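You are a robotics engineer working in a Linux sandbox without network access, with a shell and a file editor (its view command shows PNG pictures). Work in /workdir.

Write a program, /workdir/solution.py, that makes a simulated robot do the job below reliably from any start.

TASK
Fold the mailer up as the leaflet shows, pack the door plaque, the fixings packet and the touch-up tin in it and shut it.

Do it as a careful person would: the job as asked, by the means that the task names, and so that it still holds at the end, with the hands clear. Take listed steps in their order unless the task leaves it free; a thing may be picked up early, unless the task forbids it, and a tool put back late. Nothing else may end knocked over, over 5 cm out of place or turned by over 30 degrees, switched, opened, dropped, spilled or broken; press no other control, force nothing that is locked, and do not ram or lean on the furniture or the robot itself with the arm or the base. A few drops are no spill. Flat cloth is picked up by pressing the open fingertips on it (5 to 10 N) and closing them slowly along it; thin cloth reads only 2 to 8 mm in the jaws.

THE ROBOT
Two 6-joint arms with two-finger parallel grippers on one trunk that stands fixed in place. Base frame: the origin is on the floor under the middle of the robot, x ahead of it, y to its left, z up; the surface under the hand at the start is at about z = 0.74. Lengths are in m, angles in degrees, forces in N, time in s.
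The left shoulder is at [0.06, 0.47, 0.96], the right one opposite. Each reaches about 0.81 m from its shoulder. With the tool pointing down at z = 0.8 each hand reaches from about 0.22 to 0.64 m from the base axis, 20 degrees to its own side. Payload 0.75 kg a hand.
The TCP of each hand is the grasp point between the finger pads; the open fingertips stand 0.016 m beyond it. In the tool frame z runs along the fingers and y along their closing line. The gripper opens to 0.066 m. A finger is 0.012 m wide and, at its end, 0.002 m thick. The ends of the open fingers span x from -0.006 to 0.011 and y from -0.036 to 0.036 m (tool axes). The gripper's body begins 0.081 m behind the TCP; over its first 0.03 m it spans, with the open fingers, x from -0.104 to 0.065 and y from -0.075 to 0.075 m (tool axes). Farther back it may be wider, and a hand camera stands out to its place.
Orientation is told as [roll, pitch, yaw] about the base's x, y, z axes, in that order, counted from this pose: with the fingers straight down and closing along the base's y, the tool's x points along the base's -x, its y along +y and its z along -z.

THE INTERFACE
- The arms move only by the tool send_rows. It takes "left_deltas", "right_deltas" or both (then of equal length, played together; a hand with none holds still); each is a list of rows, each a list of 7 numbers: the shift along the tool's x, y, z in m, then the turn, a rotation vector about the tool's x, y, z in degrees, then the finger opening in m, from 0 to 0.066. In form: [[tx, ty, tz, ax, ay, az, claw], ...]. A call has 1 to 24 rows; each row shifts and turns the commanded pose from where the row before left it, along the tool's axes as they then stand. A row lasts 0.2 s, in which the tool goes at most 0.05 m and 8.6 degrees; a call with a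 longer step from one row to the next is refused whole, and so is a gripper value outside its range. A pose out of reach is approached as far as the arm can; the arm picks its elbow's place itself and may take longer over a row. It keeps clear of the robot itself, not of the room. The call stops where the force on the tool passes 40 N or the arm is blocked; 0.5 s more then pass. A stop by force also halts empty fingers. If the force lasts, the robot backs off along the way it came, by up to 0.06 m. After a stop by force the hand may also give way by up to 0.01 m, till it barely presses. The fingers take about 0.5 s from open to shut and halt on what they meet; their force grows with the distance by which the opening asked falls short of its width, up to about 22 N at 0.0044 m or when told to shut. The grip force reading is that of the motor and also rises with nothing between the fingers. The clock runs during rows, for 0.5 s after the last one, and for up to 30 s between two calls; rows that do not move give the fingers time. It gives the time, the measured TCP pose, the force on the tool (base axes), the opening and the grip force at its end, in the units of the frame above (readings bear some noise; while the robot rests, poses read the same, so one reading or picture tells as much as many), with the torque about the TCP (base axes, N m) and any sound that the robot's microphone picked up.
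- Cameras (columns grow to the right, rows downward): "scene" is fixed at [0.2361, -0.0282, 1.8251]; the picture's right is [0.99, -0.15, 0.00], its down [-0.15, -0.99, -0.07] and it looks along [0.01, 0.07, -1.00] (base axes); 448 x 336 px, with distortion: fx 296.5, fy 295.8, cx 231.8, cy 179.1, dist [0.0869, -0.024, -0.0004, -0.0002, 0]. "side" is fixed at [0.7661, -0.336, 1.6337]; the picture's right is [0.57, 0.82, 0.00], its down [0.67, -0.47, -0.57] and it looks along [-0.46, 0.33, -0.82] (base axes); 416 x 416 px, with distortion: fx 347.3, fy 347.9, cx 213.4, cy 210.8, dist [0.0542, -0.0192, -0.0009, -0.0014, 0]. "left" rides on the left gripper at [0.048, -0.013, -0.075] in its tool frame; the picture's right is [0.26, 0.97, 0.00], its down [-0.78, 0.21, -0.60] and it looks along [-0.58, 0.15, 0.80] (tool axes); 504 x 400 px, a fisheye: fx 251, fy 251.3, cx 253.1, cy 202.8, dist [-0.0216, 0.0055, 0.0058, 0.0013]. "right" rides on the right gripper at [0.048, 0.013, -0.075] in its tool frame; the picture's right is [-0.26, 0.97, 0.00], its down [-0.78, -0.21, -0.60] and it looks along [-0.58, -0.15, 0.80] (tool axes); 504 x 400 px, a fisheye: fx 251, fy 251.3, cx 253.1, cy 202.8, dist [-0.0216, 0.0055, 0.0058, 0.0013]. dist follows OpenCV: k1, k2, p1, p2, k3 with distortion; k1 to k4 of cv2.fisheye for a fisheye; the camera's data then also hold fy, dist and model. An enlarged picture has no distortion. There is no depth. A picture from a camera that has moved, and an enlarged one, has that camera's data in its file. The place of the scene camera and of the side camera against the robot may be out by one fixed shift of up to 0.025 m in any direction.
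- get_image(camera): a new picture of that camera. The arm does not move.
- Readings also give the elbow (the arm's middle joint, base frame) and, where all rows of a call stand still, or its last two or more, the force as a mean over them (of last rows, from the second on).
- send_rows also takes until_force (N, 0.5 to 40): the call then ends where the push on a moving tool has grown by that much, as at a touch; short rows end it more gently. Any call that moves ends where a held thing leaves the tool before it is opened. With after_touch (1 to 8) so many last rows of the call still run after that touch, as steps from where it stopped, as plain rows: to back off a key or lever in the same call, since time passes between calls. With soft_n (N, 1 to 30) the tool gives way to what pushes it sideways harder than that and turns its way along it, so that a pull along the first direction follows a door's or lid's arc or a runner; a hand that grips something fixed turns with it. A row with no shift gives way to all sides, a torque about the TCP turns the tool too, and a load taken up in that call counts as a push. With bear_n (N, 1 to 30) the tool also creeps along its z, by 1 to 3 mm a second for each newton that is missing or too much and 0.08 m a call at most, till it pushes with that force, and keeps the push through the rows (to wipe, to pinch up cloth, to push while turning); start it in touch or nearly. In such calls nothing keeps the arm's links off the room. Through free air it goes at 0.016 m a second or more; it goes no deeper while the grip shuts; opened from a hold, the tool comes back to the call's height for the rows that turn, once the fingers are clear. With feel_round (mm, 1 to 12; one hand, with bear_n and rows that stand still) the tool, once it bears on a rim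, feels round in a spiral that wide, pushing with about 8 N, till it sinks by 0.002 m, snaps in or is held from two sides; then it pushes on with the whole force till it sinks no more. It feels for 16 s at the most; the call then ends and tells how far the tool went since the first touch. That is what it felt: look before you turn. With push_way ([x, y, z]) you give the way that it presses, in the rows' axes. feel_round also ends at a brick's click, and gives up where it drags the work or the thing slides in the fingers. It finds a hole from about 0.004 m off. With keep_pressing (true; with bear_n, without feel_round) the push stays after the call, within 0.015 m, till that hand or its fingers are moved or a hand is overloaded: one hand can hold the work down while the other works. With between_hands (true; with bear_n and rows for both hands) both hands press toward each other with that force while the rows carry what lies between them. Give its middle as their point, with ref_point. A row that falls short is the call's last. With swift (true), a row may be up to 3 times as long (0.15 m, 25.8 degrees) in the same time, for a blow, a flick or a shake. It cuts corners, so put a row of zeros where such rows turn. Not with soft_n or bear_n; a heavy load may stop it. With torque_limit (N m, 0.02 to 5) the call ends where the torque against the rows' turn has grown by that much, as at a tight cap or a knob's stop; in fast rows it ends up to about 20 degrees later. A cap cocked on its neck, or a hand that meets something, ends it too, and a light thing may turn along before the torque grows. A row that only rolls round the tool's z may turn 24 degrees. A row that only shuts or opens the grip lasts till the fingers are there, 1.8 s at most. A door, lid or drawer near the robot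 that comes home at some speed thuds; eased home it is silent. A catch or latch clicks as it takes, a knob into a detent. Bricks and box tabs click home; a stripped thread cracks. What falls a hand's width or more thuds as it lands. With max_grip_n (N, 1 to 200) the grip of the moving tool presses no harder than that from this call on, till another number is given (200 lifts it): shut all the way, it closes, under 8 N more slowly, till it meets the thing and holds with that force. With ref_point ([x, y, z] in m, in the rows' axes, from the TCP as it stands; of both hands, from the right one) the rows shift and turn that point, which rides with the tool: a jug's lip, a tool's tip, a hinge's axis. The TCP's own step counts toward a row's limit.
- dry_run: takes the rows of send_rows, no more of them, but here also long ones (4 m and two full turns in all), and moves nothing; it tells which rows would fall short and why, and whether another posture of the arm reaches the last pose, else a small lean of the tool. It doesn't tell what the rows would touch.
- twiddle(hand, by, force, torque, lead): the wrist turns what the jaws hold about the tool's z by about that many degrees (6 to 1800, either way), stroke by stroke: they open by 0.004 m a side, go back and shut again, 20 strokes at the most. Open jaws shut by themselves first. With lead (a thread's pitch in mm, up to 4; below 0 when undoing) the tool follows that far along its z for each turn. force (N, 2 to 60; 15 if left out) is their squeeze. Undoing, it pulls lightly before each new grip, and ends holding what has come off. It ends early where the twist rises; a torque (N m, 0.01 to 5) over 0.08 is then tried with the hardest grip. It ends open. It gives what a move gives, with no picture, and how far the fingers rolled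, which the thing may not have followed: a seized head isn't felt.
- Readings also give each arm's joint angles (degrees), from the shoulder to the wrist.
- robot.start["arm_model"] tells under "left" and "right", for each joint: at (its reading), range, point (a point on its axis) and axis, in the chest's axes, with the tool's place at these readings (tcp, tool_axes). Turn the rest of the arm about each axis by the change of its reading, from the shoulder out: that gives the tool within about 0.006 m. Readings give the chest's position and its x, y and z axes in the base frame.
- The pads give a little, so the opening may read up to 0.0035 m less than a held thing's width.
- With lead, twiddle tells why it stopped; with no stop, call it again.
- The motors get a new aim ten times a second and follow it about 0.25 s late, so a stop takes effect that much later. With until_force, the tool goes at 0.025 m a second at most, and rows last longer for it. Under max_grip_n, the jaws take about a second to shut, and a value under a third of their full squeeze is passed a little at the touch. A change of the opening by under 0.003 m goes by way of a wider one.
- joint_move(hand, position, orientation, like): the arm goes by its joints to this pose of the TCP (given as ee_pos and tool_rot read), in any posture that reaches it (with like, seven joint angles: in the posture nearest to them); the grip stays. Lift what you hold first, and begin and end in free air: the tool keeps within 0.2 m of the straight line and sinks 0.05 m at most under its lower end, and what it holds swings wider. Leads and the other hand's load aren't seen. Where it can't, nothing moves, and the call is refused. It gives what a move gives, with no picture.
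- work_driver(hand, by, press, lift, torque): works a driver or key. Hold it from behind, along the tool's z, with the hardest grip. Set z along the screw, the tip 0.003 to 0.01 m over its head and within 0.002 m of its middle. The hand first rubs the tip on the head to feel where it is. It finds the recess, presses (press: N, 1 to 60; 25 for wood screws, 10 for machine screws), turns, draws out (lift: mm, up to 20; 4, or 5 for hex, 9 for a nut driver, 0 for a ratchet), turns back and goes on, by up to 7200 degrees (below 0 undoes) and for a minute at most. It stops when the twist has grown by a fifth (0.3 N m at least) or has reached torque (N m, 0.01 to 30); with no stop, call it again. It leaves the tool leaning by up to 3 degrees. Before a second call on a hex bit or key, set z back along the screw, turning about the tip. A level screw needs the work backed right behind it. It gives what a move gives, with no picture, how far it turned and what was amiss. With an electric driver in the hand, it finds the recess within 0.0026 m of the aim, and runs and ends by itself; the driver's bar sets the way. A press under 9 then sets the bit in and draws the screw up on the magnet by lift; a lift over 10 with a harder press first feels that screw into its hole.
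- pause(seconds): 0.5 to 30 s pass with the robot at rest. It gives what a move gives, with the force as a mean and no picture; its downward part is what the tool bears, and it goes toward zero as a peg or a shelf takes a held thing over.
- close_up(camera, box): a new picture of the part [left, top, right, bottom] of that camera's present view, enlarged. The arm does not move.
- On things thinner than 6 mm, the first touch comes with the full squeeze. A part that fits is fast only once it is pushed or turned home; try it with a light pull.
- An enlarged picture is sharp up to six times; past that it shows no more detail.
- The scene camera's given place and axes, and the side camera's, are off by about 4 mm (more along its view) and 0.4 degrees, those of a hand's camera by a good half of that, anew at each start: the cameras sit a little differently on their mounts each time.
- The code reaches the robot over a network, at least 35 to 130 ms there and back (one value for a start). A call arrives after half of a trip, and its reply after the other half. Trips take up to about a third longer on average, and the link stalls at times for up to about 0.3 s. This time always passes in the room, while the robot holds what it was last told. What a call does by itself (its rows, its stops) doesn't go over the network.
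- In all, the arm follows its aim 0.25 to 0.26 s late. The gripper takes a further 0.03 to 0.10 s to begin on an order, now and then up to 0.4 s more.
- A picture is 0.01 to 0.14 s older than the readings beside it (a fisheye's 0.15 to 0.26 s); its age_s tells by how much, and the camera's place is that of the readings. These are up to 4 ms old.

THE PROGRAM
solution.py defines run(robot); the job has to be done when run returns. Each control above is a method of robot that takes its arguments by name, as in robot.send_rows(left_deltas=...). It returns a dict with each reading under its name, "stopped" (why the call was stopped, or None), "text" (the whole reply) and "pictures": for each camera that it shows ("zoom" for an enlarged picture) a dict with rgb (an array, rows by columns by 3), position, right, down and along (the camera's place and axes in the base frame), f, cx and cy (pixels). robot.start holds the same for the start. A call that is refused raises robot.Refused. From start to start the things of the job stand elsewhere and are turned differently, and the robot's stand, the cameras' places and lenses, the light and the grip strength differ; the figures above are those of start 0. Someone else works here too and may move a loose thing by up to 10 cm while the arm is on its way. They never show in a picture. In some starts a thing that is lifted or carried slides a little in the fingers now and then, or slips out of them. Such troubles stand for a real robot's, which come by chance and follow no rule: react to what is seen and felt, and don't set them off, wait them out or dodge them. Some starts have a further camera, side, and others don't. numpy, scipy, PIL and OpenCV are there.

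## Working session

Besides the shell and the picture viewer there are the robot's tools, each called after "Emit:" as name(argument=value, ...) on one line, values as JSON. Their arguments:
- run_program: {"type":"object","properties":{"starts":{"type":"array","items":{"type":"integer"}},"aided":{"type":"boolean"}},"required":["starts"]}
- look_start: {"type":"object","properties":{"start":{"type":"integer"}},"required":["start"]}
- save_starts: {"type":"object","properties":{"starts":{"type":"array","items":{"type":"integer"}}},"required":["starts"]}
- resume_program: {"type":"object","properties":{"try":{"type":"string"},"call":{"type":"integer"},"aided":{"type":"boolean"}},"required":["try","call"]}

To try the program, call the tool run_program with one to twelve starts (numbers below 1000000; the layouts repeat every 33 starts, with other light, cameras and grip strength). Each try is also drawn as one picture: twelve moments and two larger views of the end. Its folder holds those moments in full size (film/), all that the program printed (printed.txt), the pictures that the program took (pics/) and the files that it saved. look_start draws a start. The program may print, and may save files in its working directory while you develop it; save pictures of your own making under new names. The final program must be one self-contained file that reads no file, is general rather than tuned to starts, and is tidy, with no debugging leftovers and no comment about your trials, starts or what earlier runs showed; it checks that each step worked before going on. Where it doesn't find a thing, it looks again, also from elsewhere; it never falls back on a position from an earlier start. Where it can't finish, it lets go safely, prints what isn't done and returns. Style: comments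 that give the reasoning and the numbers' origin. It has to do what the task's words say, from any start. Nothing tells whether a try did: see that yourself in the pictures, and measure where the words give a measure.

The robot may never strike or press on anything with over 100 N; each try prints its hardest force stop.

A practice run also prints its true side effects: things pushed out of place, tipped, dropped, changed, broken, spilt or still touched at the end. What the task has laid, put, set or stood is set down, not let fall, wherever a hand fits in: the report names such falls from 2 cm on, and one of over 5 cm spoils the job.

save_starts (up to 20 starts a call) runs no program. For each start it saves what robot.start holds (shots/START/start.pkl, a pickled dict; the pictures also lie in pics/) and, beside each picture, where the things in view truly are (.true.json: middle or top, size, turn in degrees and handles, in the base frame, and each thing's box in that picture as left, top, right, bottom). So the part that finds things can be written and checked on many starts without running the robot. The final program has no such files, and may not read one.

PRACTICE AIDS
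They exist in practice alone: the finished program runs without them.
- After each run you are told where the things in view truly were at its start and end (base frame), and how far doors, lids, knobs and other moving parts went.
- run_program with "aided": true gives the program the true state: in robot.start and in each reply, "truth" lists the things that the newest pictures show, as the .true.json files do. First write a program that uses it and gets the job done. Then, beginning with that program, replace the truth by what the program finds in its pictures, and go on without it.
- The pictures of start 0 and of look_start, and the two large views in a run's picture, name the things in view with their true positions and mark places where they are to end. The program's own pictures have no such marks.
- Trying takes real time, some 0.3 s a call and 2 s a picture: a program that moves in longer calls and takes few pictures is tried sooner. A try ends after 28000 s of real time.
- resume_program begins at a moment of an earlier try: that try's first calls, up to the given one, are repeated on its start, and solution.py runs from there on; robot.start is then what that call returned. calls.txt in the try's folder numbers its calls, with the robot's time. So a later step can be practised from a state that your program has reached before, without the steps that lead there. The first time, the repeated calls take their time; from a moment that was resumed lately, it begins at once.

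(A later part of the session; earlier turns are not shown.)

```bash
cd /workdir; ls; cat tools/build.sh; wc -l src/*.py; grep -n '< 84' src/p5_job.py; cat /tmp/ed1.py
```

```text
__pycache__
cache
chk.py
core.py
dev.py
dry.py
dry2.py
dv.py
har.py
lib0.py
old_stages.py
pics
prog.py
runs
shots
solution.py
src
stages.py
start0
tools
view
vis.py
vis2.py
#!/bin/bash
cd /workdir && cat src/p*.py > prog.py && python3 -c "import prog"
   402 src/p1_base.py
   382 src/p2_sight.py
    77 src/p3_items.py
   282 src/p4_poses.py
   813 src/p5_job.py
  1956 total
475:        if self.angle["back"] < 84:     # the mailer slid away under the push
775:        if self.angle["lid"] < 84:
def sub(f,*pairs):
    f='/workdir/src/'+f; s=open(f).read()
    for a,b in zip(pairs[::2],pairs[1::2]):
        assert s.count(a)==1,(s.count(a),a); s=s.replace(a,b)
    open(f,'w').write(s)
```

```bash
cd /workdir; cat src/p5_job.py | sed -n 1,420p
```

```text
# ----------------------------------------------------------------------------------- the job

class Job:
    # Where the mailer is worked on (x, y, yaw in degrees). The flat blank must stay short of the leaflet
    # (x > 0.6) and the hands that come from the front must stay off the robot's stand (x < 0.2).
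    FLAT_SPOT, WALL_SPOT, RIGHT_SPOT = (0.30, -0.025, -110), (0.403, 0.01, -97), (0.385, 0, -85)
    LID_SPOT, PACK_SPOT = (0.365, 0, -90), (0.372, 0, -90)
    # What the card and the low parts of the hands sweep there (x from, to, y from, to), and spots outside of it.
    WORK_AREAS = ((0.1, 0.62, -0.30, 0.27), (0.32, 0.44, -0.385, 0), (0.40, 0.52, 0, 0.385))
    ASIDE = {"left": np.array([(0.30, 0.36)]),
             "right": np.array([(0.50, -0.36), (0.39, -0.44), (0.27, -0.38), (0.52, -0.46), (0.28, -0.47)])}

    def __init__(self, robot):
        self.robot, self.body = robot, Body(robot)
        self.arm = self.body.arm
        self.fixed = {name: (cam, np.zeros(6)) for name, cam in robot.start["pictures"].items() if name not in HANDS}
        self.place, self.angle = Place(0.33, 0, -np.pi / 2), {}
        self.locked = {}        # angle and doubt of the hinges that the folded walls hold
        self.items, self.white, self.carrying = {}, {}, None

    # ---- moving, in the mailer's frame unless another place is given

    def move(self, ways, at=None, **options):
        self.body.move({h: [(at or self.place).world(w) for w in ws] for h, ws in ways.items()}, **options)

    def travel(self, ways, at=None, **options):
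        self.body.travel({h: [(at or self.place).world(w) for w in ws] for h, ws in ways.items()}, **options)

    def held_at(self, hand):
        return self.place.own(self.arm[hand].goal)

    def towards(self, spot, w, step):
        """The waypoints that carry a hand's pose w along as the mailer goes to a spot."""
        goal = Place(*spot[:2], np.radians(spot[2]))
        ways = [p.world(w) for p in self.place.path(goal, step)]
        self.place = goal
        return [goal.own(w) for w in ways]

    def back_out(self, hand):
        """Open the fingers a little and draw them back the way they point."""
        arm = self.arm[hand]
        w = arm.goal._replace(grip=arm.opening + 0.012, push=np.zeros(3))
        self.body.move({hand: [w, None, None, w._replace(p=w.p - 0.05 * w.R[:, 2] + 0.02 * EZ)]})

    @contextmanager
    def guarded(self, hand):
        """If the hand is blocked in these moves, it backs out while the other holds on. The next look judges the rest."""
        other = HANDS[hand == "left"]
        try:
            holding = self.arm[other].goal
            yield
        except Blocked:
            self.back_out(hand)
            self.body.move({other: [holding]})

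    def stand_back(self):
        """Both hands high and to the sides, where they hide nothing from the cameras above."""
        self.body.travel({h: [Way(np.array([0.27, -0.36 * s, 1.03]), turn(EZ, 35 * s) @ R_DOWN, MAX_OPEN)] for h, s in SIDE.items()})

    # ---- looking

    def hand_picture(self, hand):
        """A picture with the camera's data in the tool's frame. It is up to 0.26 s old, so the hand must have rested."""
        if self.body.just_moved:
            time.sleep(0.3)
            self.body.just_moved = False
        return self.arm[hand].mounted(self.robot.get_image(camera=hand)["pictures"][hand])

    def picture(self, name, around=None):
        """A picture with its camera's true data; a fixed camera zooms in on the points `around`."""
        if name in HANDS:
            return self.arm[name].camera(self.hand_picture(name))
        self.body.just_moved = False
        cam, correction = self.fixed[name]
        if around is None:
            return nudged(self.robot.get_image(camera=name)["pictures"][name], correction)
        size = np.array(cam["rgb"].shape[1::-1])
        uv = project(nudged(cam, correction), around)
        half = size / 2 * np.clip(np.max(np.ptp(uv, axis=0) / size), 1 / 5, 1)
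        middle = np.clip((uv.min(0) + uv.max(0)) / 2, half, size - half)
        box = [int(v) for v in (*(middle - half), *(middle + half))]
        return nudged(self.robot.close_up(camera=name, box=box)["pictures"]["zoom"], correction)

    def surroundings(self, margin):
        points = self.place.point(np.vstack(outlines(folded(self.angle))))
        return np.vstack([points + margin * d for d in (EX, -EX, EY, -EY)])

    def view(self, name, around=None, white=None):
        doubt = (0.004, 0.0012) if name in HANDS else (0.0003, 0.0005)      # what calibration leaves, in rad and m
        return View(self.picture(name, around), self.place, self.angle, doubt, white)

    def suppose(self, changed):
        """Take these angles and the locked ones for the next fit; gives their doubts."""
        known = {**self.locked, **changed}
        self.angle = dict(self.angle, **{k: angle for k, (angle, _) in known.items()})
        return {k: doubt for k, (_, doubt) in known.items()}

    def look(self, changed=None, loose=0.005, sought=None):
        """Measure the mailer. `changed` gives the expected angle and its doubt for each hinge that has moved."""
        doubts = self.suppose(changed or {})
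        views = [self.view(name, self.surroundings(0.03)) for name in ("scene", *HANDS)]
        self.place, self.angle, *_ = track(views, self.place, self.angle, doubts, loose, sought)

    def bent_to(self, changed):
        """Look, and give the angle of the first of these hinges, wherever it may stand."""
        hinge = next(iter(changed))
        self.look(changed, sought=hinge)
        return self.angle[hinge]

    def look_widely(self, reach=0.12, degrees=28):
        """Find the mailer where nothing holds it: someone may have moved it."""
        for _ in range(2):
            view, doubts = self.view("scene", self.surroundings(reach)), self.suppose({})
            guesses = (self.place, search(view, self.place, self.angle, reach, degrees))       # shade can mislead the search
            fit = max((track([view], at, self.angle, doubts, 0.005) for at in guesses), key=lambda fit: fit.score)
            if fit.share > (0.2 if self.angle else 0.5):        # edges inside the folded mailer are faint
                self.place = fit.place
                return
            self.stand_back()
        raise Trouble("the mailer is not to be seen")

    def follow_mailer(self):
        """While no hand holds the folded mailer, make sure that it is still where it was."""
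        before = self.place
        self.look_widely()
        if self.place.near(before, 0.006, 3):
            self.place = before         # all three cameras measured that, which is finer
        else:
            self.look()

    def expect(self, changed, low, high):
        angle = self.bent_to(changed)
        if not low <= angle <= high:
            raise Trouble(f"the {next(iter(changed))} crease stands at {angle:.0f} degrees, not {low} to {high}")

    # ---- calibration

    def survey(self):
        """Find the blank, and use it as the target that tells where the hands and the cameras truly are."""
        self.stand_back()
        self.look_widely(0.19, 44)
        for _ in range(3):
            first = self.place
            if self.calibrate():
                return
            self.place = first
            self.stand_back()
            self.look_widely()
        raise Trouble("the hands' cameras could not be calibrated on the blank")

    def calibrate(self):
        before = {name: self.view(name, self.surroundings(0.04)) for name in self.fixed}
        first = blank = self.place
        sightings, pictures = {h: [] for h in HANDS}, {h: [] for h in HANDS}
        # X, Y, z, lean, its azimuth and the hand's turn: postures like those of the work, all well above the items.
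        for X, Y, z, lean, azimuth, yaw in ((150, 40, 170, 0, 0, 0), (150, 110, 120, 15, 0, -35), (190, 60, 90, 35, 0, -85),
                                            (130, -10, 130, 25, -40, -60), (120, 150, 110, 20, 60, 10), (130, 60, 80, 15, 0, 30)):
            self.move({h: [way((s * X, Y, z), leaning(lean, azimuth)[0] * [s, 1, 1], (-cos(yaw), s * sin(yaw), 0), 66)]
                       for h, s in SIDE.items()}, at=Place(0.30, 0.2 * first.origin[1], -np.pi / 2), free=True)
            for h, arm in self.arm.items():
                mounted = self.hand_picture(h)
                pictures[h].append(mounted["rgb"])
                view, about = View(arm.camera(mounted), blank, {}, (0.07, 0.015)), arm.pose.p
                found = locate_camera(view, blank, about)
                if found:
                    self.white.setdefault(h, view.white)        # for pictures that show no card
                    cam = carried(nudged(view.cam, found[0], about), blank.R.T, -blank.R.T @ blank.origin)
                    sightings[h].append(Sighting(arm.q, mounted, cam, blank.local(about) / 1000, weights(4 * found[1], 0.002, 0.0005)))
        self.look_widely()
        if not self.place.near(first, 0.004, 1.5) or min(map(len, sightings.values())) < 4:
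            return False
        mounts = {}
        for h, arm in self.arm.items():     # the dark fingers stand out in the brightest of all the pictures
            x, H = locate_mount(dict(sightings[h][0].mounted, rgb=np.max(pictures[h], 0)), arm.opening)
            mounts[h] = (x, weights(6 * H, 0.0005, 0.0003))
        self.place = fit_arms(self.arm, sightings, mounts, blank)
        for name, view in before.items():
            view.doubt = np.repeat([0.005, 0.015], 3)
            found = locate_camera(view, self.place, view.cam["position"])
            if found:
                self.fixed[name] = (self.fixed[name][0], found[0])
            elif name == "scene":
                return False
        return True

    # ---- the things to pack

    def spot_item(self, item, view, middle=(0.44, 0), reach=(0.28, 0.56), foot=0.0):
        mailer = [self.place.point(p) for p in outlines(folded(self.angle))]
        return find_item(view, item, middle, reach, mailer, foot) or (None, 0)

    def find_items(self, items):
        """Look for items all over the table, from one lookout after the other till each is plain to see."""
        best = {item: (None, 0) for item in items}
        for lookout in (None, (0.24, 0.16), (0.40, 0.28)):
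            if lookout is None:
                self.stand_back()
            else:
                self.body.travel({h: [Way(np.array([lookout[0], -s * lookout[1], 1.05]), R_DOWN)] for h, s in SIDE.items()})
            for name in ("scene", *HANDS[::-1]):
                unsure = [item for item in items if best[item][1] < 0.55]
                if unsure:
                    view = self.view(name, white=self.white.get(name))
                    for item in unsure:
                        best[item] = max(best[item], self.spot_item(item, view), key=lambda f: f[1])
            if min(score for _, score in best.values()) > 0.5:
                break
        for item, (at, _) in best.items():
            if at is None:
                raise Trouble(f"the {item.name} is not to be seen")
            self.items[item] = at

    def awkwardness(self, hand, w):
        """How badly a pose near the table suits the arm and its surroundings; 0 is easy, from 10 on unfit."""
        arm = self.arm[hand]
        q = arm.posture(w.p, w.R)
        if not arm.allows(q, 0.12) or not arm.allows(arm.solve(w.p + 0.07 * EZ, w.R, q), 0.05):
            return np.inf
        x, y, z = (w.p + GRIPPER @ w.R.T).T
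        stand = np.maximum(x - 0.21, z - 0.85).min()
        leaflet = (x - 0.3 * (z - TABLE))[y > -0.25].max(initial=0) - 0.59
        elbow, wrist, roll = np.degrees(q[[2, 4, 5]])
        return (max(0, -stand) * 1000 + max(0, leaflet) * 300 + max(0, 55 - elbow) / 4 + max(0, 20 - wrist) / 2
                + max(0, abs(roll) - 120) / 15 + abs(roll) / 200)

    def choose_grasp(self, item, at, stances):
        """The easiest turn of the item's frame and (lean, cant) of the hand, with its awkwardness."""
        turns = np.radians(np.arange(0, 360, 180 if item.length > item.width else 20))
        options = [(Place(*at.xyr[:2], at.yaw + t), stance) for t in turns for stance in stances]
        costs = [self.awkwardness(item.hand, p.world(grasp(*stance, 0, 66))) + abs(stance[0]) / 40 + abs(stance[1]) / 4 for p, stance in options]
        return (*options[int(np.argmin(costs))], min(costs))

    def holds(self, item):
        return abs(1000 * self.arm[item.hand].opening - item.width + 1.5) < 4.5

    def pick(self, item, stances):
        """Take an item and lift it 30 mm. Gives the stance, or None if none of them reaches it."""
        hand, wide = item.hand, min(item.width + 22, 66)
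        for _ in range(6):
            at, stance, cost = self.choose_grasp(item, self.items[item], stances)
            if cost > 10:
                return None
            self.body.travel({hand: [self.raised(hand, TABLE + 0.12), at.world(grasp(*stance, 60, wide))]})
            seen, score = self.spot_item(item, self.view(hand, white=self.white[hand]), at.xyr[:2], (0.13, 0.13))
            if seen is None:
                self.find_items([item])
                continue
            self.items[item] = seen
            twist = (seen.yaw - at.yaw + np.pi / 2) % np.pi - np.pi / 2 if item.length > item.width else 0
            seen = Place(*seen.xyr[:2], at.yaw + twist)
            if not seen.near(at, 0.02, 15) or score < 0.42:
                continue
            with self.guarded(hand):
                self.move({hand: [grasp(*stance, 24, wide)]}, at=seen, free=True)
                self.body.settle(hand)
                self.move({hand: [grasp(*stance, 0, wide), None]}, at=seen, step=0.008)
                if self.body.error(hand)[2] < 0.006:        # else a finger stands on the item
                    self.move({hand: [grasp(*stance, 0, 0), None, None, None, grasp(*stance, 30, 0)]}, at=seen, step=0.015)
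                    if self.holds(item):
                        self.carrying = (item, stance, seen)
                        return stance
                    self.move({hand: [grasp(*stance, 4, 0), grasp(*stance, 4, wide), None]}, at=seen)
            self.move({hand: [grasp(*stance, 60, wide)]}, at=seen)
        raise Trouble(f"the {item.name} could not be picked up")

    def raised(self, hand, z):
        goal = self.arm[hand].goal
        return Way(np.r_[goal.p[:2], max(goal.p[2], z)], goal.R)

    def set_down(self, item, stance, at, foot, rise):
        """Lower the held item till it stands `foot` mm above the table, let go and rise."""
        loose = item.width + 7
        with suppress(Blocked):     # it stands sooner if it has slid in the fingers
            self.move({item.hand: [grasp(*stance, foot + 8, 0), grasp(*stance, foot, 0), None]}, at=at, step=0.012)
        self.carrying = None
        opened = at.own(self.arm[item.hand].goal)._replace(grip=loose / 1000)
        self.move({item.hand: [opened, None, None, None, grasp(*stance, foot + rise, loose)]}, at=at, step=0.02)

    def in_the_way(self, item):
        """Does the item lie where the blank, or a hand's body close to the table, will pass?"""
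        outline = self.items[item].point(item_outline(item))
        goal = Place(*self.FLAT_SPOT[:2], np.radians(self.FLAT_SPOT[2]))
        blank = np.vstack([p.points for p in PANELS.values()])
        swept = np.vstack([p.point(blank) for p in self.place.path(goal, 0.02)])
        x, y, _ = outline.T
        return (np.linalg.norm(outline[:, None] - swept, axis=2).min() < 0.02
                or any(np.any((x0 < x) & (x < x1) & (y0 < y) & (y < y1)) for x0, x1, y0, y1 in self.WORK_AREAS))

    def set_aside(self, item):
        """Put an item on a free spot beside the work, turned so that it is easy to pack from there."""
        others = [p.origin[:2] for other, p in self.items.items() if other != item]
        spots = [spot for spot in self.ASIDE[item.hand] if all(np.linalg.norm(spot - p) > 0.095 for p in others)]
        for _ in range(3):
            stance = self.pick(item, [(lean, cant) for lean in (0, -12, 12, -22, 22, -32) for cant in (0, -8, 8)])
            if stance is None:
                self.find_items([item])
                continue
            options = [Place(*spot, yaw) for spot in spots[:2] for yaw in np.radians(np.arange(0, 360, 30))]
            at = min(options, key=lambda p: self.awkwardness(item.hand, p.world(grasp(*stance, 0, 66)))
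                     + self.choose_grasp(item._replace(length=item.length + 1), p, [(item.lean, 0)])[2])
            self.travel({item.hand: [grasp(*stance, 30, 0)]}, at=at, straight=True)
            if self.holds(item):
                self.set_down(item, stance, at, 0, 70)
                self.items[item] = at
                return
            self.find_items([item])
        raise Trouble(f"the {item.name} could not be set aside")

    def clear_table(self):
        self.find_items(ITEMS)
        moved = [self.set_aside(item) for item in ITEMS if self.in_the_way(item)]
        if moved:
            self.body.travel({h: [self.raised(h, TABLE + 0.15)] for h in HANDS})
        self.body.travel({h: [self.place.world(drag_tip(h, 0, 130))] for h in HANDS})

    def pack(self, item):
        hand, s, foot = item.hand, SIDE[item.hand], item.berth[2]

        def berth():
            return Place(*self.place.point(item.berth)[:2], self.place.yaw + np.radians(item.berth_turn))

        def beside(X, Y, z, grip=0):
            return shifted(self.place.own(berth().world(grasp(*stance, z, grip))), s * X, Y, 0)

        for _ in range(5):
            stance = self.pick(item, [(item.lean, 0)])
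            if stance is None:
                self.set_aside(item)
                continue
            # It is carried low, and only lifted over the 68 mm wall at the last moment, well in front of the wing.
            self.travel({hand: [beside(230, -25, 30)]}, straight=True)
            self.follow_mailer()
            if self.holds(item):
                self.move({hand: [beside(185, -25, 82), beside(30, -25, 82), beside(0, 0, 76)]}, free=True)
                self.body.settle(hand)
            if self.holds(item):
                self.set_down(item, stance, berth(), foot, 76 - foot)
                self.move({hand: [beside(20, -25, 90, item.width + 7), beside(200, -25, 100, 66)]})
                del self.items[item]
                self.look()
                return
            self.move({hand: [beside(230, -25, 100, 66)]})
            self.find_items([item])
            if np.all(np.abs(self.place.local(self.items[item].origin)[:2]) < (80, 48)):        # it slipped into the mailer
                del self.items[item]
                return
        raise Trouble(f"the {item.name} keeps slipping out of the fingers")

    def pack_items(self):
        for item in ITEMS:
            self.pack(item)

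    # ---- the flat blank and its back wall

    def drag_blank(self):
        """Slide the blank to its spot under two fingertips; they grip better than the table does."""
        goal = Place(*self.FLAT_SPOT[:2], np.radians(self.FLAT_SPOT[2]))
        for _ in range(9):
            if self.place.near(goal, 0.01, 3):
                return
            start = self.place
            end = Place(*(goal.xyr + np.clip((goal.xyr - start.xyr) * [0.07, 0.07, 0.2], -0.1, 0.1)))       # the blank trails a little
            end = Place(*end.xyr[:2], np.clip(end.yaw, start.yaw - 0.85, start.yaw + 0.85))      # a wider turn ends too near the robot's body
            Y = {h: np.clip(40 * (start.origin[0] < 0.34) - 110 * s * np.tan((start.yaw + end.yaw + np.pi) / 2), -38, 40)
                 for h, s in SIDE.items()}
            self.move({h: [drag_tip(h, Y[h], 70), drag_tip(h, Y[h], 25)] for h in HANDS}, free=True)
            self.look_widely()
            if not self.place.near(start, 0.008, 4):
                continue
            # The finger with the shorter way presses less, or it would pin the blank and the other would slip.
            far = {h: np.linalg.norm(end.point(drag_tip(h, Y[h], 3).p) - start.point(drag_tip(h, Y[h], 3).p)) for h in HANDS}
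            pressed = {h: drag_tip(h, Y[h], 3, 1 + 10 * far[h] / max(far.values())) for h in HANDS}
            self.move({h: [drag_tip(h, Y[h], 12), drag_tip(h, Y[h], 3), pressed[h]] for h in HANDS}, step=0.005)
            with suppress(Blocked):
                self.body.move({h: [p.world(pressed[h]) for p in start.path(end, 0.006)] + [None] for h in HANDS})
            self.place = goal
            self.body.move({h: [self.raised(h, self.arm[h].goal.p[2] + z) for z in (0, 0.009, 0.057)] for h in HANDS}, step=0.015)
            self.look_widely()
        raise Trouble("the blank does not slide to its spot")

    def pry_wing(self):
        """No finger fits under flat card. Lift the light right wing by friction on its edge, till its crease keeps a gap."""
        self.move({"left": [lid_tip(60), lid_tip(30)], "right": [wing_end(0, 9, z=60), wing_end(0, 9, z=30)]}, free=True)
        self.look()
        self.move({"left": [lid_tip(14)], "right": [wing_end(0, 9, z=12)]}, free=True)
        self.body.settle(*HANDS)
        self.move({"left": [lid_tip(6), lid_tip(6, 14), None]}, step=0.003)
        for _ in range(5):
            self.move({"right": [wing_end(0, 9, z=4), wing_end(0, 8, z=0), wing_end(0, 8, up=-3, z=0), None]}, step=0.004)
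            self.move({"right": [wing_end(0, -2, 9, -3, z=0), None]}, step=0.004)
            self.move({"right": [wing_end(a, -2, 9, a / 14) for a in (0, 7, 14, 21, 27)]})
            self.move({"right": [wing_end(a, -2, a / 4, a / 28) for a in (21, 15)] + [wing_end(12, 12)]})
            if self.bent_to({"right wing": (9, 5)}) > 6:
                return
        raise Trouble("the wing does not come off the table")

    def lift_back(self):
        """Slip a finger under the wing and lift the lid and the back wall, far enough for the hand to fork the wall."""
        def under(a, most=0):
            return wing_edge(a, -deep, 38, depth=-3, up=moment(0.4, a, most) / 145)

        self.move({"left": [lid_tip(6), lid_tip(30), floor_tip(30), floor_tip(12)],
                   "right": [wing_end(12, 14, z=35), wing_edge(0, 14, 25, z=30), wing_edge(0, 12, 35, z=20)]}, free=True)
        self.body.settle("left")
        self.move({"left": [floor_tip(6), floor_tip(6, 14), None]}, step=0.003)
        for deep in (9, 11, 13, 15):        # the finger is steep, so the edge holds on it only while it presses
            self.move({"right": [wing_edge(0, 14, 35, z=20), wing_edge(0, 12, 35, z=10)]}, free=True)
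            self.body.settle("right")
            self.move({"right": [wing_edge(0, 9, 35, z=1), wing_edge(0, 9, 35, -3, z=1), None, wing_edge(0, -deep, 35, -2, z=1), None]}, step=0.006)
            self.move({"right": [under(a) for a in range(4, 71, 4)] + [None] * 10})
            self.move({"right": [under(a, 70) for a in range(66, 33, -4)] + [wing_edge(33, 25, 38, depth=-8), wing_edge(36, 50, 34)]})
            if self.bent_to({"back": (23, 7), "lid": (2, 5), "right wing": (10, 5)}) > 16:
                return
            self.move({"right": [wing_edge(18, 35, 35)]})
        raise Trouble("the back wall does not come off the table")

    def pinch_back(self):
        rest = self.angle["back"]
```

```bash
cd /workdir; cat src/p5_job.py | sed -n 420,813p
```

```text
        rest = self.angle["back"]
        self.travel({"right": [way((190, 140, 130), leaning(20, 30)[0], -EX, 36), back_fork(rest, 165, 95, 30)]})
        self.move({"right": [back_fork(rest, 125, 80, -6), back_fork(rest, 112, 76, -9)]}, free=True)
        self.body.settle("right")
        self.move({"right": [back_fork(rest, 76, 57, -9), None]}, step=0.008)
        self.move({"right": [back_fork(a, load=1) for a in np.linspace(rest, 62, 11)[1:]]
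                   + [back_fork(62, grip=g, load=1) for g in (30, 24, 18, 12, 6)]
                   + [shut(back_fork(62, grip=3, load=1)), None, None, back_pinch(58)]})
        self.expect({"back": (57, 4), "lid": (-5, 9), "right wing": (4, 7)}, 44, 72)
        if self.arm["right"].opening < 0.001:
            raise Trouble("the fingers missed the back wall")

    # ---- the front wall

    def carry_forward(self):
        """With the lid up the mailer fits farther out, where a hand has room in front of it."""
        self.move({"left": [floor_tip(6), floor_tip(50), way((-30, 0, 90), *leaning(29, 186, 35))]})
        self.move({"right": self.towards(self.WALL_SPOT, shifted(back_pinch(58), 0, 0, 3), 0.012) + [back_pinch(61, 3), None]})
        self.look({"back": (61, 4)}, loose=0.008)

    def crease_front(self):
        """Pin the front wall and tip the floor up against it, so that the wall then stands off the table."""
        def tipped(pitch):
            return back_pinch(np.interp(pitch, [0, 25, 60], [61, 66, 96]), pitch=pitch)

        self.move({"left": [front_tip(60), front_tip(30), front_tip(14)]}, free=True)
        self.move({"left": [front_tip(7), front_tip(7, 14), None]}, step=0.003)
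        self.move({"right": [pushing(tipped(a), np.array([0, -sin(a), cos(a)]) * moment(WALL, a) / 130) for a in range(4, 61, 4)] + [None] * 8})
        self.move({"left": [front_tip(7), front_tip(30), way((-70, -100, 100), *leaning(29, 186, 35))],
                   "right": [back_pinch(90, pitch=54)]}, step=0.015)
        self.move({"right": [tipped(a) for a in range(50, -1, -5)] + [back_pinch(62, 4), back_pinch(62, 8), None]})
        self.expect({"front": (30, 8), "back": (62, 4)}, 18, 50)

    def raise_front(self):
        """Bend the front wall to 150 degrees so that it rests upright, and raise the back wall meanwhile."""
        def raised(a):
            return pushing(back_pinch(a), 0.6 * back_fork(a, load=1).push - 10 * EZ)

        rest = self.angle["front"]
        behind = front_finger(rest)
        self.move({"left": [shifted(behind, 0, -10, 60), shifted(behind, 0, -10, 0)]}, free=True)
        self.body.settle("left")
        held = self.arm["right"].pose.p
        self.move({"left": [front_finger(a) for a in np.linspace(rest, 134, 18)]})
        # The push slides the mailer some millimetres, and the holding hand with it.
        slid = Place(*self.place.point((self.arm["right"].pose.p - held) @ self.place.R * 1000 * EY)[:2], self.place.yaw)
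        for a in (142, 147):        # the ears meet the flat side walls here and give way only slowly
            with suppress(Blocked):
                self.move({"left": [front_finger(a)] + [None] * 7}, at=slid)
        self.body.pause(2)
        self.move({"left": [front_finger(a, 153) for a in (146, 138, 130)]}, at=slid)
        self.move({"right": [raised(a) for a in np.linspace(68, 92, 6)] + [back_pinch(92, 14)] + [None] * 5})
        self.move({"left": [front_finger(a, 153) for a in np.linspace(122, 92, 5)]})
        self.leave_front(88)
        self.expect({"front": (86, 4), "back": (88, 5), "left front ear": (-13, 4), "right front ear": (-13, 4)}, 65, 110)
        if self.angle["back"] < 84:     # the mailer slid away under the push
            self.move({"right": [back_pinch(92, 14), None]})
            self.look({"back": (87, 4)})
        self.angle["front"] = 85.5      # edge on, the wall is measured less finely than its crease follows from the bend

    def leave_front(self, front):
        free = front_finger(front, 153, gap=9)
        self.move({"left": [free, shifted(free, -20, 0, 50)]})
        self.travel({"left": [OVER_CORNER, ear_flap("left", "front", 86).at(100, 50, -10, 40)]})

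    def straighten_front(self):
        """Folding the ear bends its wall outward. Below 83 degrees the ear then stands too high for the tabs to click."""
        for _ in range(4):
            rest = self.angle["front"]
            if rest > 84.5:
                return
            free = front_finger(min(rest, 82), 153, gap=9)
            self.travel({"left": [OVER_CORNER, shifted(free, -20, 0, 50)]})
            with self.guarded("left"):
                self.move({"left": [shifted(free, 0, 0, 25), free]}, free=True)
                self.move({"left": [front_finger(a, 153) for a in (88, 94, 99)] + [None] * 10})     # till the ear meets the floor
            self.leave_front(84)
            self.look({"front": (85.5, 4), "left front ear": (self.angle["left front ear"], 3)})

    # ---- ears and side walls

    def fold_ear(self, hand, wall, via=None):
        """Bend an ear to 156 degrees, so that it rests square to its wall."""
        name, most = f"{hand} {wall} ear", 156
        for again in range(4):
            if again:
                self.put_back(hand)
            # The front ears met the floor when their wall was bent over, and stand up to 20 degrees outward.
            flap, start = ear_flap(hand, wall, self.angle[wall]), -18 if wall == "front" else 0
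            behind = 49 * sin(start) - 18
            if via is not None:
                self.travel({hand: via + [flap.at(100, 50, -10, 40)]})
            with self.guarded(hand):
                self.move({hand: [flap.at(95, 40, -10, 40), flap.at(70, 15, behind - 2, 40), flap.at(40, flap.climb(start), behind, 40)]})
                self.body.settle(hand)
                self.move({hand: [flap.bent(a) for a in (*np.linspace(start - 5, 40, 10), 50, 60, 70, 80, 88)]})
                if flap.free_wall:
                    if np.linalg.norm(self.body.error(hand)) > 0.009:
                        raise Blocked("the ear has caught on the floor")
                    self.look({name: (86, 6)})      # far from the holding hand, this push turns the mailer by some degrees
                self.move({hand: [flap.bent(a) for a in (*range(96, 127, 6), 134, 142, 150, most)] + [None] * 2})
                self.body.pause(2)
                self.move({hand: [flap.bent(a, 0) for a in (150, 138, 126, 114, 102, 90)] + [flap.at(35, 15, 39, 50)]})
            self.move({hand: [flap.at(80, 45, 20, 50)]})
            if self.bent_to({name: (88, 8), **({wall: (82, 4)} if flap.free_wall else {})}) > 82:
                return
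            via, most = None, most + 3 * (self.angle[name] > 72)
        raise Trouble(f"the {name} does not stay folded in")

    def put_back(self, hand):
        """After a stroke of this hand has failed, the other takes the mailer back to where that stroke has room."""
        if hand == "right":
            return self.slide(self.RIGHT_SPOT)
        x, y, yaw = self.WALL_SPOT
        self.move({"right": [back_pinch(84, 2)]})
        self.move({"right": self.towards((x - 0.012, y, yaw), back_pinch(84, 2), 0.008) + [back_pinch(92, 14), None]})
        self.look({"back": (88, 4)}, loose=0.008)

    def hook_side(self, hand, lift, lower, Y):
        """The other hand lifts the mailer, a finger goes under the side wall, and the mailer is set down again."""
        def finger(X, z, lean=46):
            return side_finger(hand, X, z, lean, 0, Y)

        other = HANDS[hand == "left"]
        self.move({other: lift, hand: [finger(230, 110, 40), finger(245, 50, 44), finger(243, 8), None]}, free=True)
        self.move({hand: [finger(220, 5), None]}, step=0.008)
        self.move({other: lower, hand: [finger(218, 7), side_push(hand, 14, 8, 46, 0, Y), None, None]})
        self.expect({f"{hand} outer": (11, 5), f"{hand} top": (6, 3), f"{hand} inner": (6, 3)}, 5, 30)

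    def roll_side(self, hand, Y):
        """Raise the outer wall and roll the inner wall over the ears, all in one sweep of one finger."""
        rise = zip((22, 30, 38, 46, 54, 62, 69, 75, 81, 86, 90), (10, 14, 18, 24, 30, 38, 46, 55, 65, 76, 90),
                   (46, 46, 46, 46, 46, 46, 45, 42, 38, 32, 28), (0, 0, 0, 0, 10, 25, 40, 50, 52, 52, 50),
                   (*np.linspace(Y, -27, 8), -25, -24, -22), (0, 0, 0, 0, 0, 1, 3, 6, 9, 13, 15))
        over = [side_roll(hand, *a) for a in ((105, 35, 22), (120, 37, 16), (135, 39, 10))]
        down = [side_roll(hand, *a) for a in ((147, 39, 6), (158, 38, 3), (168, 36, 0))]
        self.move({hand: [side_push(hand, *a) for a in rise] + over + [None]})
        self.move({hand: down + [side_pinch(hand, 14, z=34, Y=-15, forward=19), None]})
        self.look({f"{hand} outer": (90, 3), f"{hand} top": (72, 8), f"{hand} inner": (108, 8)})

    def click_side(self, hand):
        """Pinch the rolled wall and rock it under 20 N till its tabs click into the floor's slots."""
        def pinch(grip, down=0, **options):
            return side_pinch(hand, grip, down, **{"Y": 2, "forward": 24, **options})

        clicks = self.body.clicks
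        for rocked in range(12):
            if rocked % 4 == 0:     # the fingers slip down the wall as they rock, so they take it anew
                self.move({hand: ([pinch(0, 4), pinch(14), None] if rocked else [pinch(22, z=32, Y=-10), pinch(22), pinch(14)])
                           + [pinch(0), None, None, pinch(0, 10)]})
                self.look()
            if self.body.clicks == clicks:
                with suppress(Blocked):
                    self.move({hand: [pinch(0, 20, lean=7), pinch(0, 20, lean=-7), None]})
            if self.body.clicks > clicks:
                break
        self.move({hand: [pinch(0, 4), pinch(20), None]})
        self.locked.update({"front": (88, 3.5), f"{hand} outer": (90, 0.7), f"{hand} top": (83, 3), f"{hand} inner": (98, 3),
                            f"{hand} back ear": (90, 0.5), f"{hand} front ear": (90, 0.5)})
        if self.body.clicks == clicks:      # a click between two calls is not heard; but without it the wall springs open
            self.move({hand: [pinch(30, z=100, Y=-30)]})
            self.expect({f"{hand} outer": (90, 3)}, 85, 95)
            self.move({hand: [pinch(22)]})
        self.look()

    def left_side(self):
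        self.fold_ear("left", "front")
        self.straighten_front()
        self.fold_ear("left", "back")
        self.hook_side("left", [back_pinch(88, 3), back_pinch(76, pitch=7), back_pinch(70, pitch=24), None],
                       [back_pinch(76, pitch=8), back_pinch(86, 3), back_pinch(92, 16), None], 20)
        self.roll_side("left", 20)

    def hand_over(self):
        """The finished left wall becomes the handle, and the right hand lets the back wall go."""
        self.click_side("left")
        self.move({"left": [side_pinch("left", 16), side_pinch("left", 0), None, None, side_pinch("left", 0, 12)]})
        self.move({"right": [back_pinch(90, 2), back_fork(88, depth=-8, grip=16), back_fork(86, depth=-14, grip=30),
                             back_fork(86, 160, 112, -14, 30)]})
        self.look({"back": (86, 3)})
        self.slide(self.RIGHT_SPOT)

    def slide(self, spot):
        """The left hand slides the mailer by its wall."""
        held = self.held_at("left")
        self.move({"left": [pushing(held, -EZ)]})
        self.move({"left": self.towards(spot, pushing(held, (0, 0, 0)), 0.008) + [pushing(held, -12 * EZ), None]})
        self.look(loose=0.008)

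    def right_side(self):
        self.fold_ear("right", "back", via=[])
        self.fold_ear("right", "front", via=[way((200, 0, 150), *leaning(30, 10, 90), 40)])
        held = self.held_at("left")

        def tipped(degrees, down):
            return pushing(swung(held, -EY, degrees, -95 * EX), -down * EZ)

        self.hook_side("right", [tipped(0, 4), tipped(8, 2), tipped(14, 2), None], [tipped(7, 2), tipped(0, 4), tipped(0, 10), None], -28)
        self.roll_side("right", -28)
        self.click_side("right")
        self.move({"right": [side_pinch("right", 30, z=100, Y=-30, forward=24)]})
        self.spread_front()

    def spread_front(self):
        """Lean the front wall out as far as its ears let it; friction keeps it there. That gives the tuck 7 mm more room."""
        with self.guarded("right"):
            self.move({"right": [inside_front(24, 90), inside_front(18, 50)]})
            self.move({"right": [inside_front(8), inside_front(0), inside_front(0, force=5)] + [None] * 5 + [inside_front(18)]}, step=0.005)
        self.move({"right": [inside_front(24, 100)]})
        self.locked["front"] = (83.7, 1)

    # ---- the lid's flaps

    def crease_tuck(self):
        """Twist the tuck to about 100 degrees, and pull the lid back meanwhile to make room for packing.

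        It must rest at about 45 degrees: only its spring against the front wall holds the lid shut.
        """
        self.slide(self.LID_SPOT)
        for _ in range(3):
            lid, tuck = self.angle["lid"], self.angle.get("tuck", 0)
            self.travel({"right": [tuck_fork(lid, tuck, 50, off=90)]})
            with self.guarded("right"):
                self.move({"right": [tuck_fork(lid, tuck, 50), tuck_fork(lid, tuck, 18), tuck_fork(lid, tuck, lead=25), None]}, free=True)
                self.move({"right": [tuck_fork(lid + (-48 - lid) * t, tuck + (99 - tuck) * t, lead=42, load=4 * t)
                                     for t in np.linspace(0.1, 1, 10)] + [None] * 12})
                self.move({"right": [tuck_fork(-35, 81, lead=36, load=2), tuck_fork(-22, 62, lead=20), tuck_fork(-22, 57, 30, 10),
                                     tuck_fork(-22, 57, 50)]})
            self.move({"right": [tuck_fork(-22, 57, 50, off=80)]})
            self.locked["back"] = (83.2, 0.8)       # it was pulled back as far as its ears let it go
            if self.bent_to({"tuck": (46, 7), "lid": (-20, 6)}) > 32:
                return
        raise Trouble("the tuck does not stay folded in")

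    def fold_wing(self, hand):
        """Bend a wing to 166 degrees, so that it rests square to the lid and passes inside the wall."""
        def flap(ahead):        # the lid gives way to the push
            return wing_flap(hand, self.angle["lid"] + ahead)

        s = SIDE[hand]
        self.travel({hand: [way((200 * s, 20, 150), *leaning(55, 90 - 85 * s), 40), flap(0).at(100, 10, -18, 40)]})
        for _ in range(4):
            with self.guarded(hand):
                self.move({hand: [flap(0).at(85, 5, -18, 40), flap(0).at(45, 0, -18, 40)]}, free=True)
                self.move({hand: [flap(np.interp(a, [0, 40, 100], [2, 8, 3])).bent(a, 0.5)
                                  for a in (*np.linspace(10, 120, 13), 130, 140, 150, 166)] + [None] * 10})
                self.move({hand: [flap(3).bent(a, 0) for a in (150, 135, 120, 105, 90)] + [flap(3).at(35, 10, 42, 50)]})
            self.move({hand: [flap(3).at(90, 15, 25, 50)]})
            if self.bent_to({f"{hand} wing": (93, 6), "lid": (self.angle["lid"] + 1, 4)}) > 84:
                return
        raise Trouble(f"the {hand} wing does not stay folded in")

    def right_wing(self):
        self.fold_wing("right")
        self.slide(self.PACK_SPOT)
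        held = pushing(self.held_at("left"), (0, 0, 0))
        opened = held._replace(grip=0.025)
        self.move({"left": [held, opened, None, shifted(opened, 0, -35, 70), shifted(opened, -100, -35, 90)]})

    def left_wing(self):
        self.travel({"right": [way((190, -30, 150), *leaning(25, -10, 45)), shifted(inside_tip(100), 40, -45, 0)]})
        self.follow_mailer()
        self.move({"right": [shifted(inside_tip(90), 0, -30, 0), inside_tip(40), inside_tip(16)]}, free=True)
        self.move({"right": [inside_tip(6), inside_tip(6, 15), None]}, step=0.003)
        self.look()
        self.fold_wing("left")
        self.move({"right": [inside_tip(8), inside_tip(40), shifted(inside_tip(95), 0, -30, 0), shifted(inside_tip(110), 170, -45, 0)]})
        self.look()

    # ---- shutting

    def look_at_lid(self, *guesses):
        """Fit the mailer from each guess of (lid, tuck) and keep the best: white on white, a wrong one may fit in part."""
        self.travel({h: [watching(h)] for h in HANDS})
        views = [self.view(name, self.surroundings(0.07), self.white.get(name)) for name in ("scene", *HANDS)]
        fits = []
        for lid, tuck in guesses:
            doubts = self.suppose({"lid": (lid, 6), "tuck": (tuck, 4)})
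            fits.append(track(views, search(views[0], self.place, self.angle, 0.05, 8), self.angle, doubts, 0.006))
        # The shut lid's plain top fits almost any picture in part, so it counts only if it wins clearly.
        self.place, self.angle, *_ = max(fits, key=lambda fit: fit.score - 25 * (fit.angles["lid"] > 80))

    def bring_lid_forward(self):
        """Sweep the lid to 60 degrees, so that it rests at about 30. The mailer would slide or tip if it were not held."""
        lid, tuck = self.angle["lid"], self.angle["tuck"]
        first = over_lid(lid - 5, 108)
        self.travel({"left": [shifted(first, -120, 0, 80), shifted(first, -35, 0, 75)], "right": [shifted(on_wall(100), 40, 0, 0), on_wall(90)]})
        with self.guarded("left"):
            self.move({"left": [shifted(first, 0, 0, 12)], "right": [on_wall(81)]}, free=True)
            self.body.settle(*HANDS)
            self.move({"left": [first], "right": [on_wall(71), on_wall(71, 12), None]}, step=0.004)
            self.move({"left": [over_lid(a, np.interp(a, [10, 60], [100, 104])) for a in np.linspace(lid + 2, 60, 18)] + [None] * 8})
            self.move({"left": [over_lid(a, radius) for a, radius in ((46, 106), (34, 114), (24, 130), (24, 175))]})
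        self.move({"left": [shifted(over_lid(24, 170), -170, 0, 0)], "right": [on_wall(72), on_wall(88), shifted(on_wall(100), 50, 0, 0)]})
        self.look_at_lid((30, tuck + 2), (8, tuck + 2), (-15, tuck))

    def tuck_in(self):
        """Curl the tuck under one fingertip till it slips in behind the front wall, then press the lid down."""
        lid, tuck = self.angle["lid"], self.angle["tuck"]

        def pressed(least, *pose, **options):       # a lid that rests farther forward is never pushed back
            return on_tuck(max(least, lid + 6), *pose, **options)

        def hand(tip, pitch, push=(0, 0, 0)):
            return closing_hand((24, *tip), pitch, 18, push)

        above = on_tuck(lid, tuck, 44, 0, gap=20)
        self.travel({"left": [shifted(above, -130, 0, 45), above], "right": [backstop(30, 130), backstop(30, 70)]})
        with self.guarded("left"):
            self.move({"left": [on_tuck(lid, tuck, 44, 0, gap=7)], "right": [backstop(22)]}, free=True)
            self.body.settle(*HANDS)
            # From about 45 degrees on the push turns backward, so the other hand then backs the mailer.
            self.move({"left": [on_tuck(lid + 2, tuck + 4, 44, 0.5), pressed(30, tuck + 9, 41),
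                                pressed(36, max(61, tuck + 11), 35), pressed(45, max(68, tuck + 14), 28), None],
                       "right": [None, backstop(12), backstop(3), backstop(0)]})
            extra = np.zeros(3)
            for pair in (((49, 76, 24), (52, 84, 21)), ((55, 91, 19), (58, 97, 18)), ((62, 99, 18), (65, 99, 18)), ((69, 99, 18), (73, 98, 18))):
                self.move({"left": [pressed(*a, 0.8, extra=extra) for a in pair] + [None]})
                if self.body.error("left")[2] > 0.011:
                    raise Blocked("the finger has slipped off the tuck, and the hand rests on the lid")
                extra = extra - 400 * self.body.error("left") @ self.place.R       # 0.4 N for each mm that the hand is off
            force = self.held_at("left").push
            # The hand pitches back, so that its far finger takes the lid over as the near one leaves the tuck.
            self.move({"left": [hand((-48, 67), 14, force - 2 * EZ), hand((-51, 69), 7, 0.5 * force - 5 * EZ), hand((-54, 73), 2, -7 * EZ), None]})
            if self.body.error("left")[2] > 0.008:      # pressed home like this, the lid would be creased too far to try again
                raise Blocked("the tuck stands on the front wall")
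            self.move({"left": [hand((-58, 78), -5, -10 * EZ), hand((-64, 82), -12, -14 * EZ), None, None], "right": [backstop(2), backstop(10)]})
            self.body.pause(3)
            self.move({"left": [hand((-64, z), -12) for z in (84, 100)]})
        clear = closing_hand((24, -64, 200), -12, 30, (0, 0, 0))
        self.move({"left": [clear, shifted(clear, -150, 0, 0)], "right": [backstop(22, 60), backstop(30, 140)]})
        self.look_at_lid((98, 80), (57, 10), (55, 48), (32, 54))

    def shut_lid(self):
        self.look_at_lid((self.angle["lid"], self.angle["tuck"]))
        for _ in range(6):
            if self.angle["lid"] < 20:
                self.bring_lid_forward()
            else:
                self.tuck_in()
            if self.angle["lid"] > 88:
                return
        raise Trouble("the lid does not stay shut")

    def square_up(self):
        """Press the front and back wall upright, 6 mm each. Friction on the ears keeps them so, and the tuck sits tighter."""
        self.travel({"left": [before_front(18, 130)], "right": [backstop(30, 130), backstop(30, 70)]})
        with suppress(Blocked):
            self.move({"left": [before_front(16)], "right": [backstop(16)]}, free=True)
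            self.body.settle(*HANDS)
            self.move({"left": [before_front(0), before_front(-6, force=6)] + [None] * 8,
                       "right": [backstop(0), backstop(-6, force=6)]}, step=0.004)
        self.move({"left": [before_front(-3), before_front(14), before_front(18, 130)], "right": [backstop(-3), backstop(14), backstop(30, 140)]})
        self.locked.update({"front": (88, 2), "back": (89, 2)})
        self.look_at_lid((92, 87), (57, 10), (55, 48), (32, 54))
        if self.angle["lid"] < 84:
            self.shut_lid()

    def give_up(self):
        """Put back what is carried, and take both hands out of the mailer the way their fingers point."""
        for arm in self.arm.values():
            arm.resync()
        if self.carrying and self.holds(self.carrying[0]):
            item, stance, at = self.carrying
            self.body.travel({item.hand: [at.world(grasp(*stance, 90, 0))]}, straight=True)
            self.set_down(item, stance, at, 0, 70)
        for hand in HANDS:
            self.back_out(hand)
        self.stand_back()


STEPS = (("finding the blank", "survey"),
         ("making room", "clear_table drag_blank"),
         ("raising the front and back walls", "pry_wing lift_back pinch_back carry_forward crease_front raise_front"),
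         ("folding the ears and side walls", "left_side hand_over right_side"),
         ("folding the lid's flaps", "crease_tuck right_wing left_wing"),
         ("packing", "pack_items"),
         ("shutting the lid", "shut_lid square_up stand_back"))


def run(robot):
    job = Job(robot)
    for i, (_, steps) in enumerate(STEPS):
        try:
            for step in steps.split():
                getattr(job, step)()
        except (Trouble, robot.Refused) as why:
            print(f"Stopped because {why}. Not done: {'; '.join(what for what, _ in STEPS[i:])}.")
            try:
                job.give_up()
            except (Trouble, robot.Refused) as why:
                print(f"The hands could not be drawn clear: {why}.")
            return
    print("The mailer is folded, packed and shut.")
```

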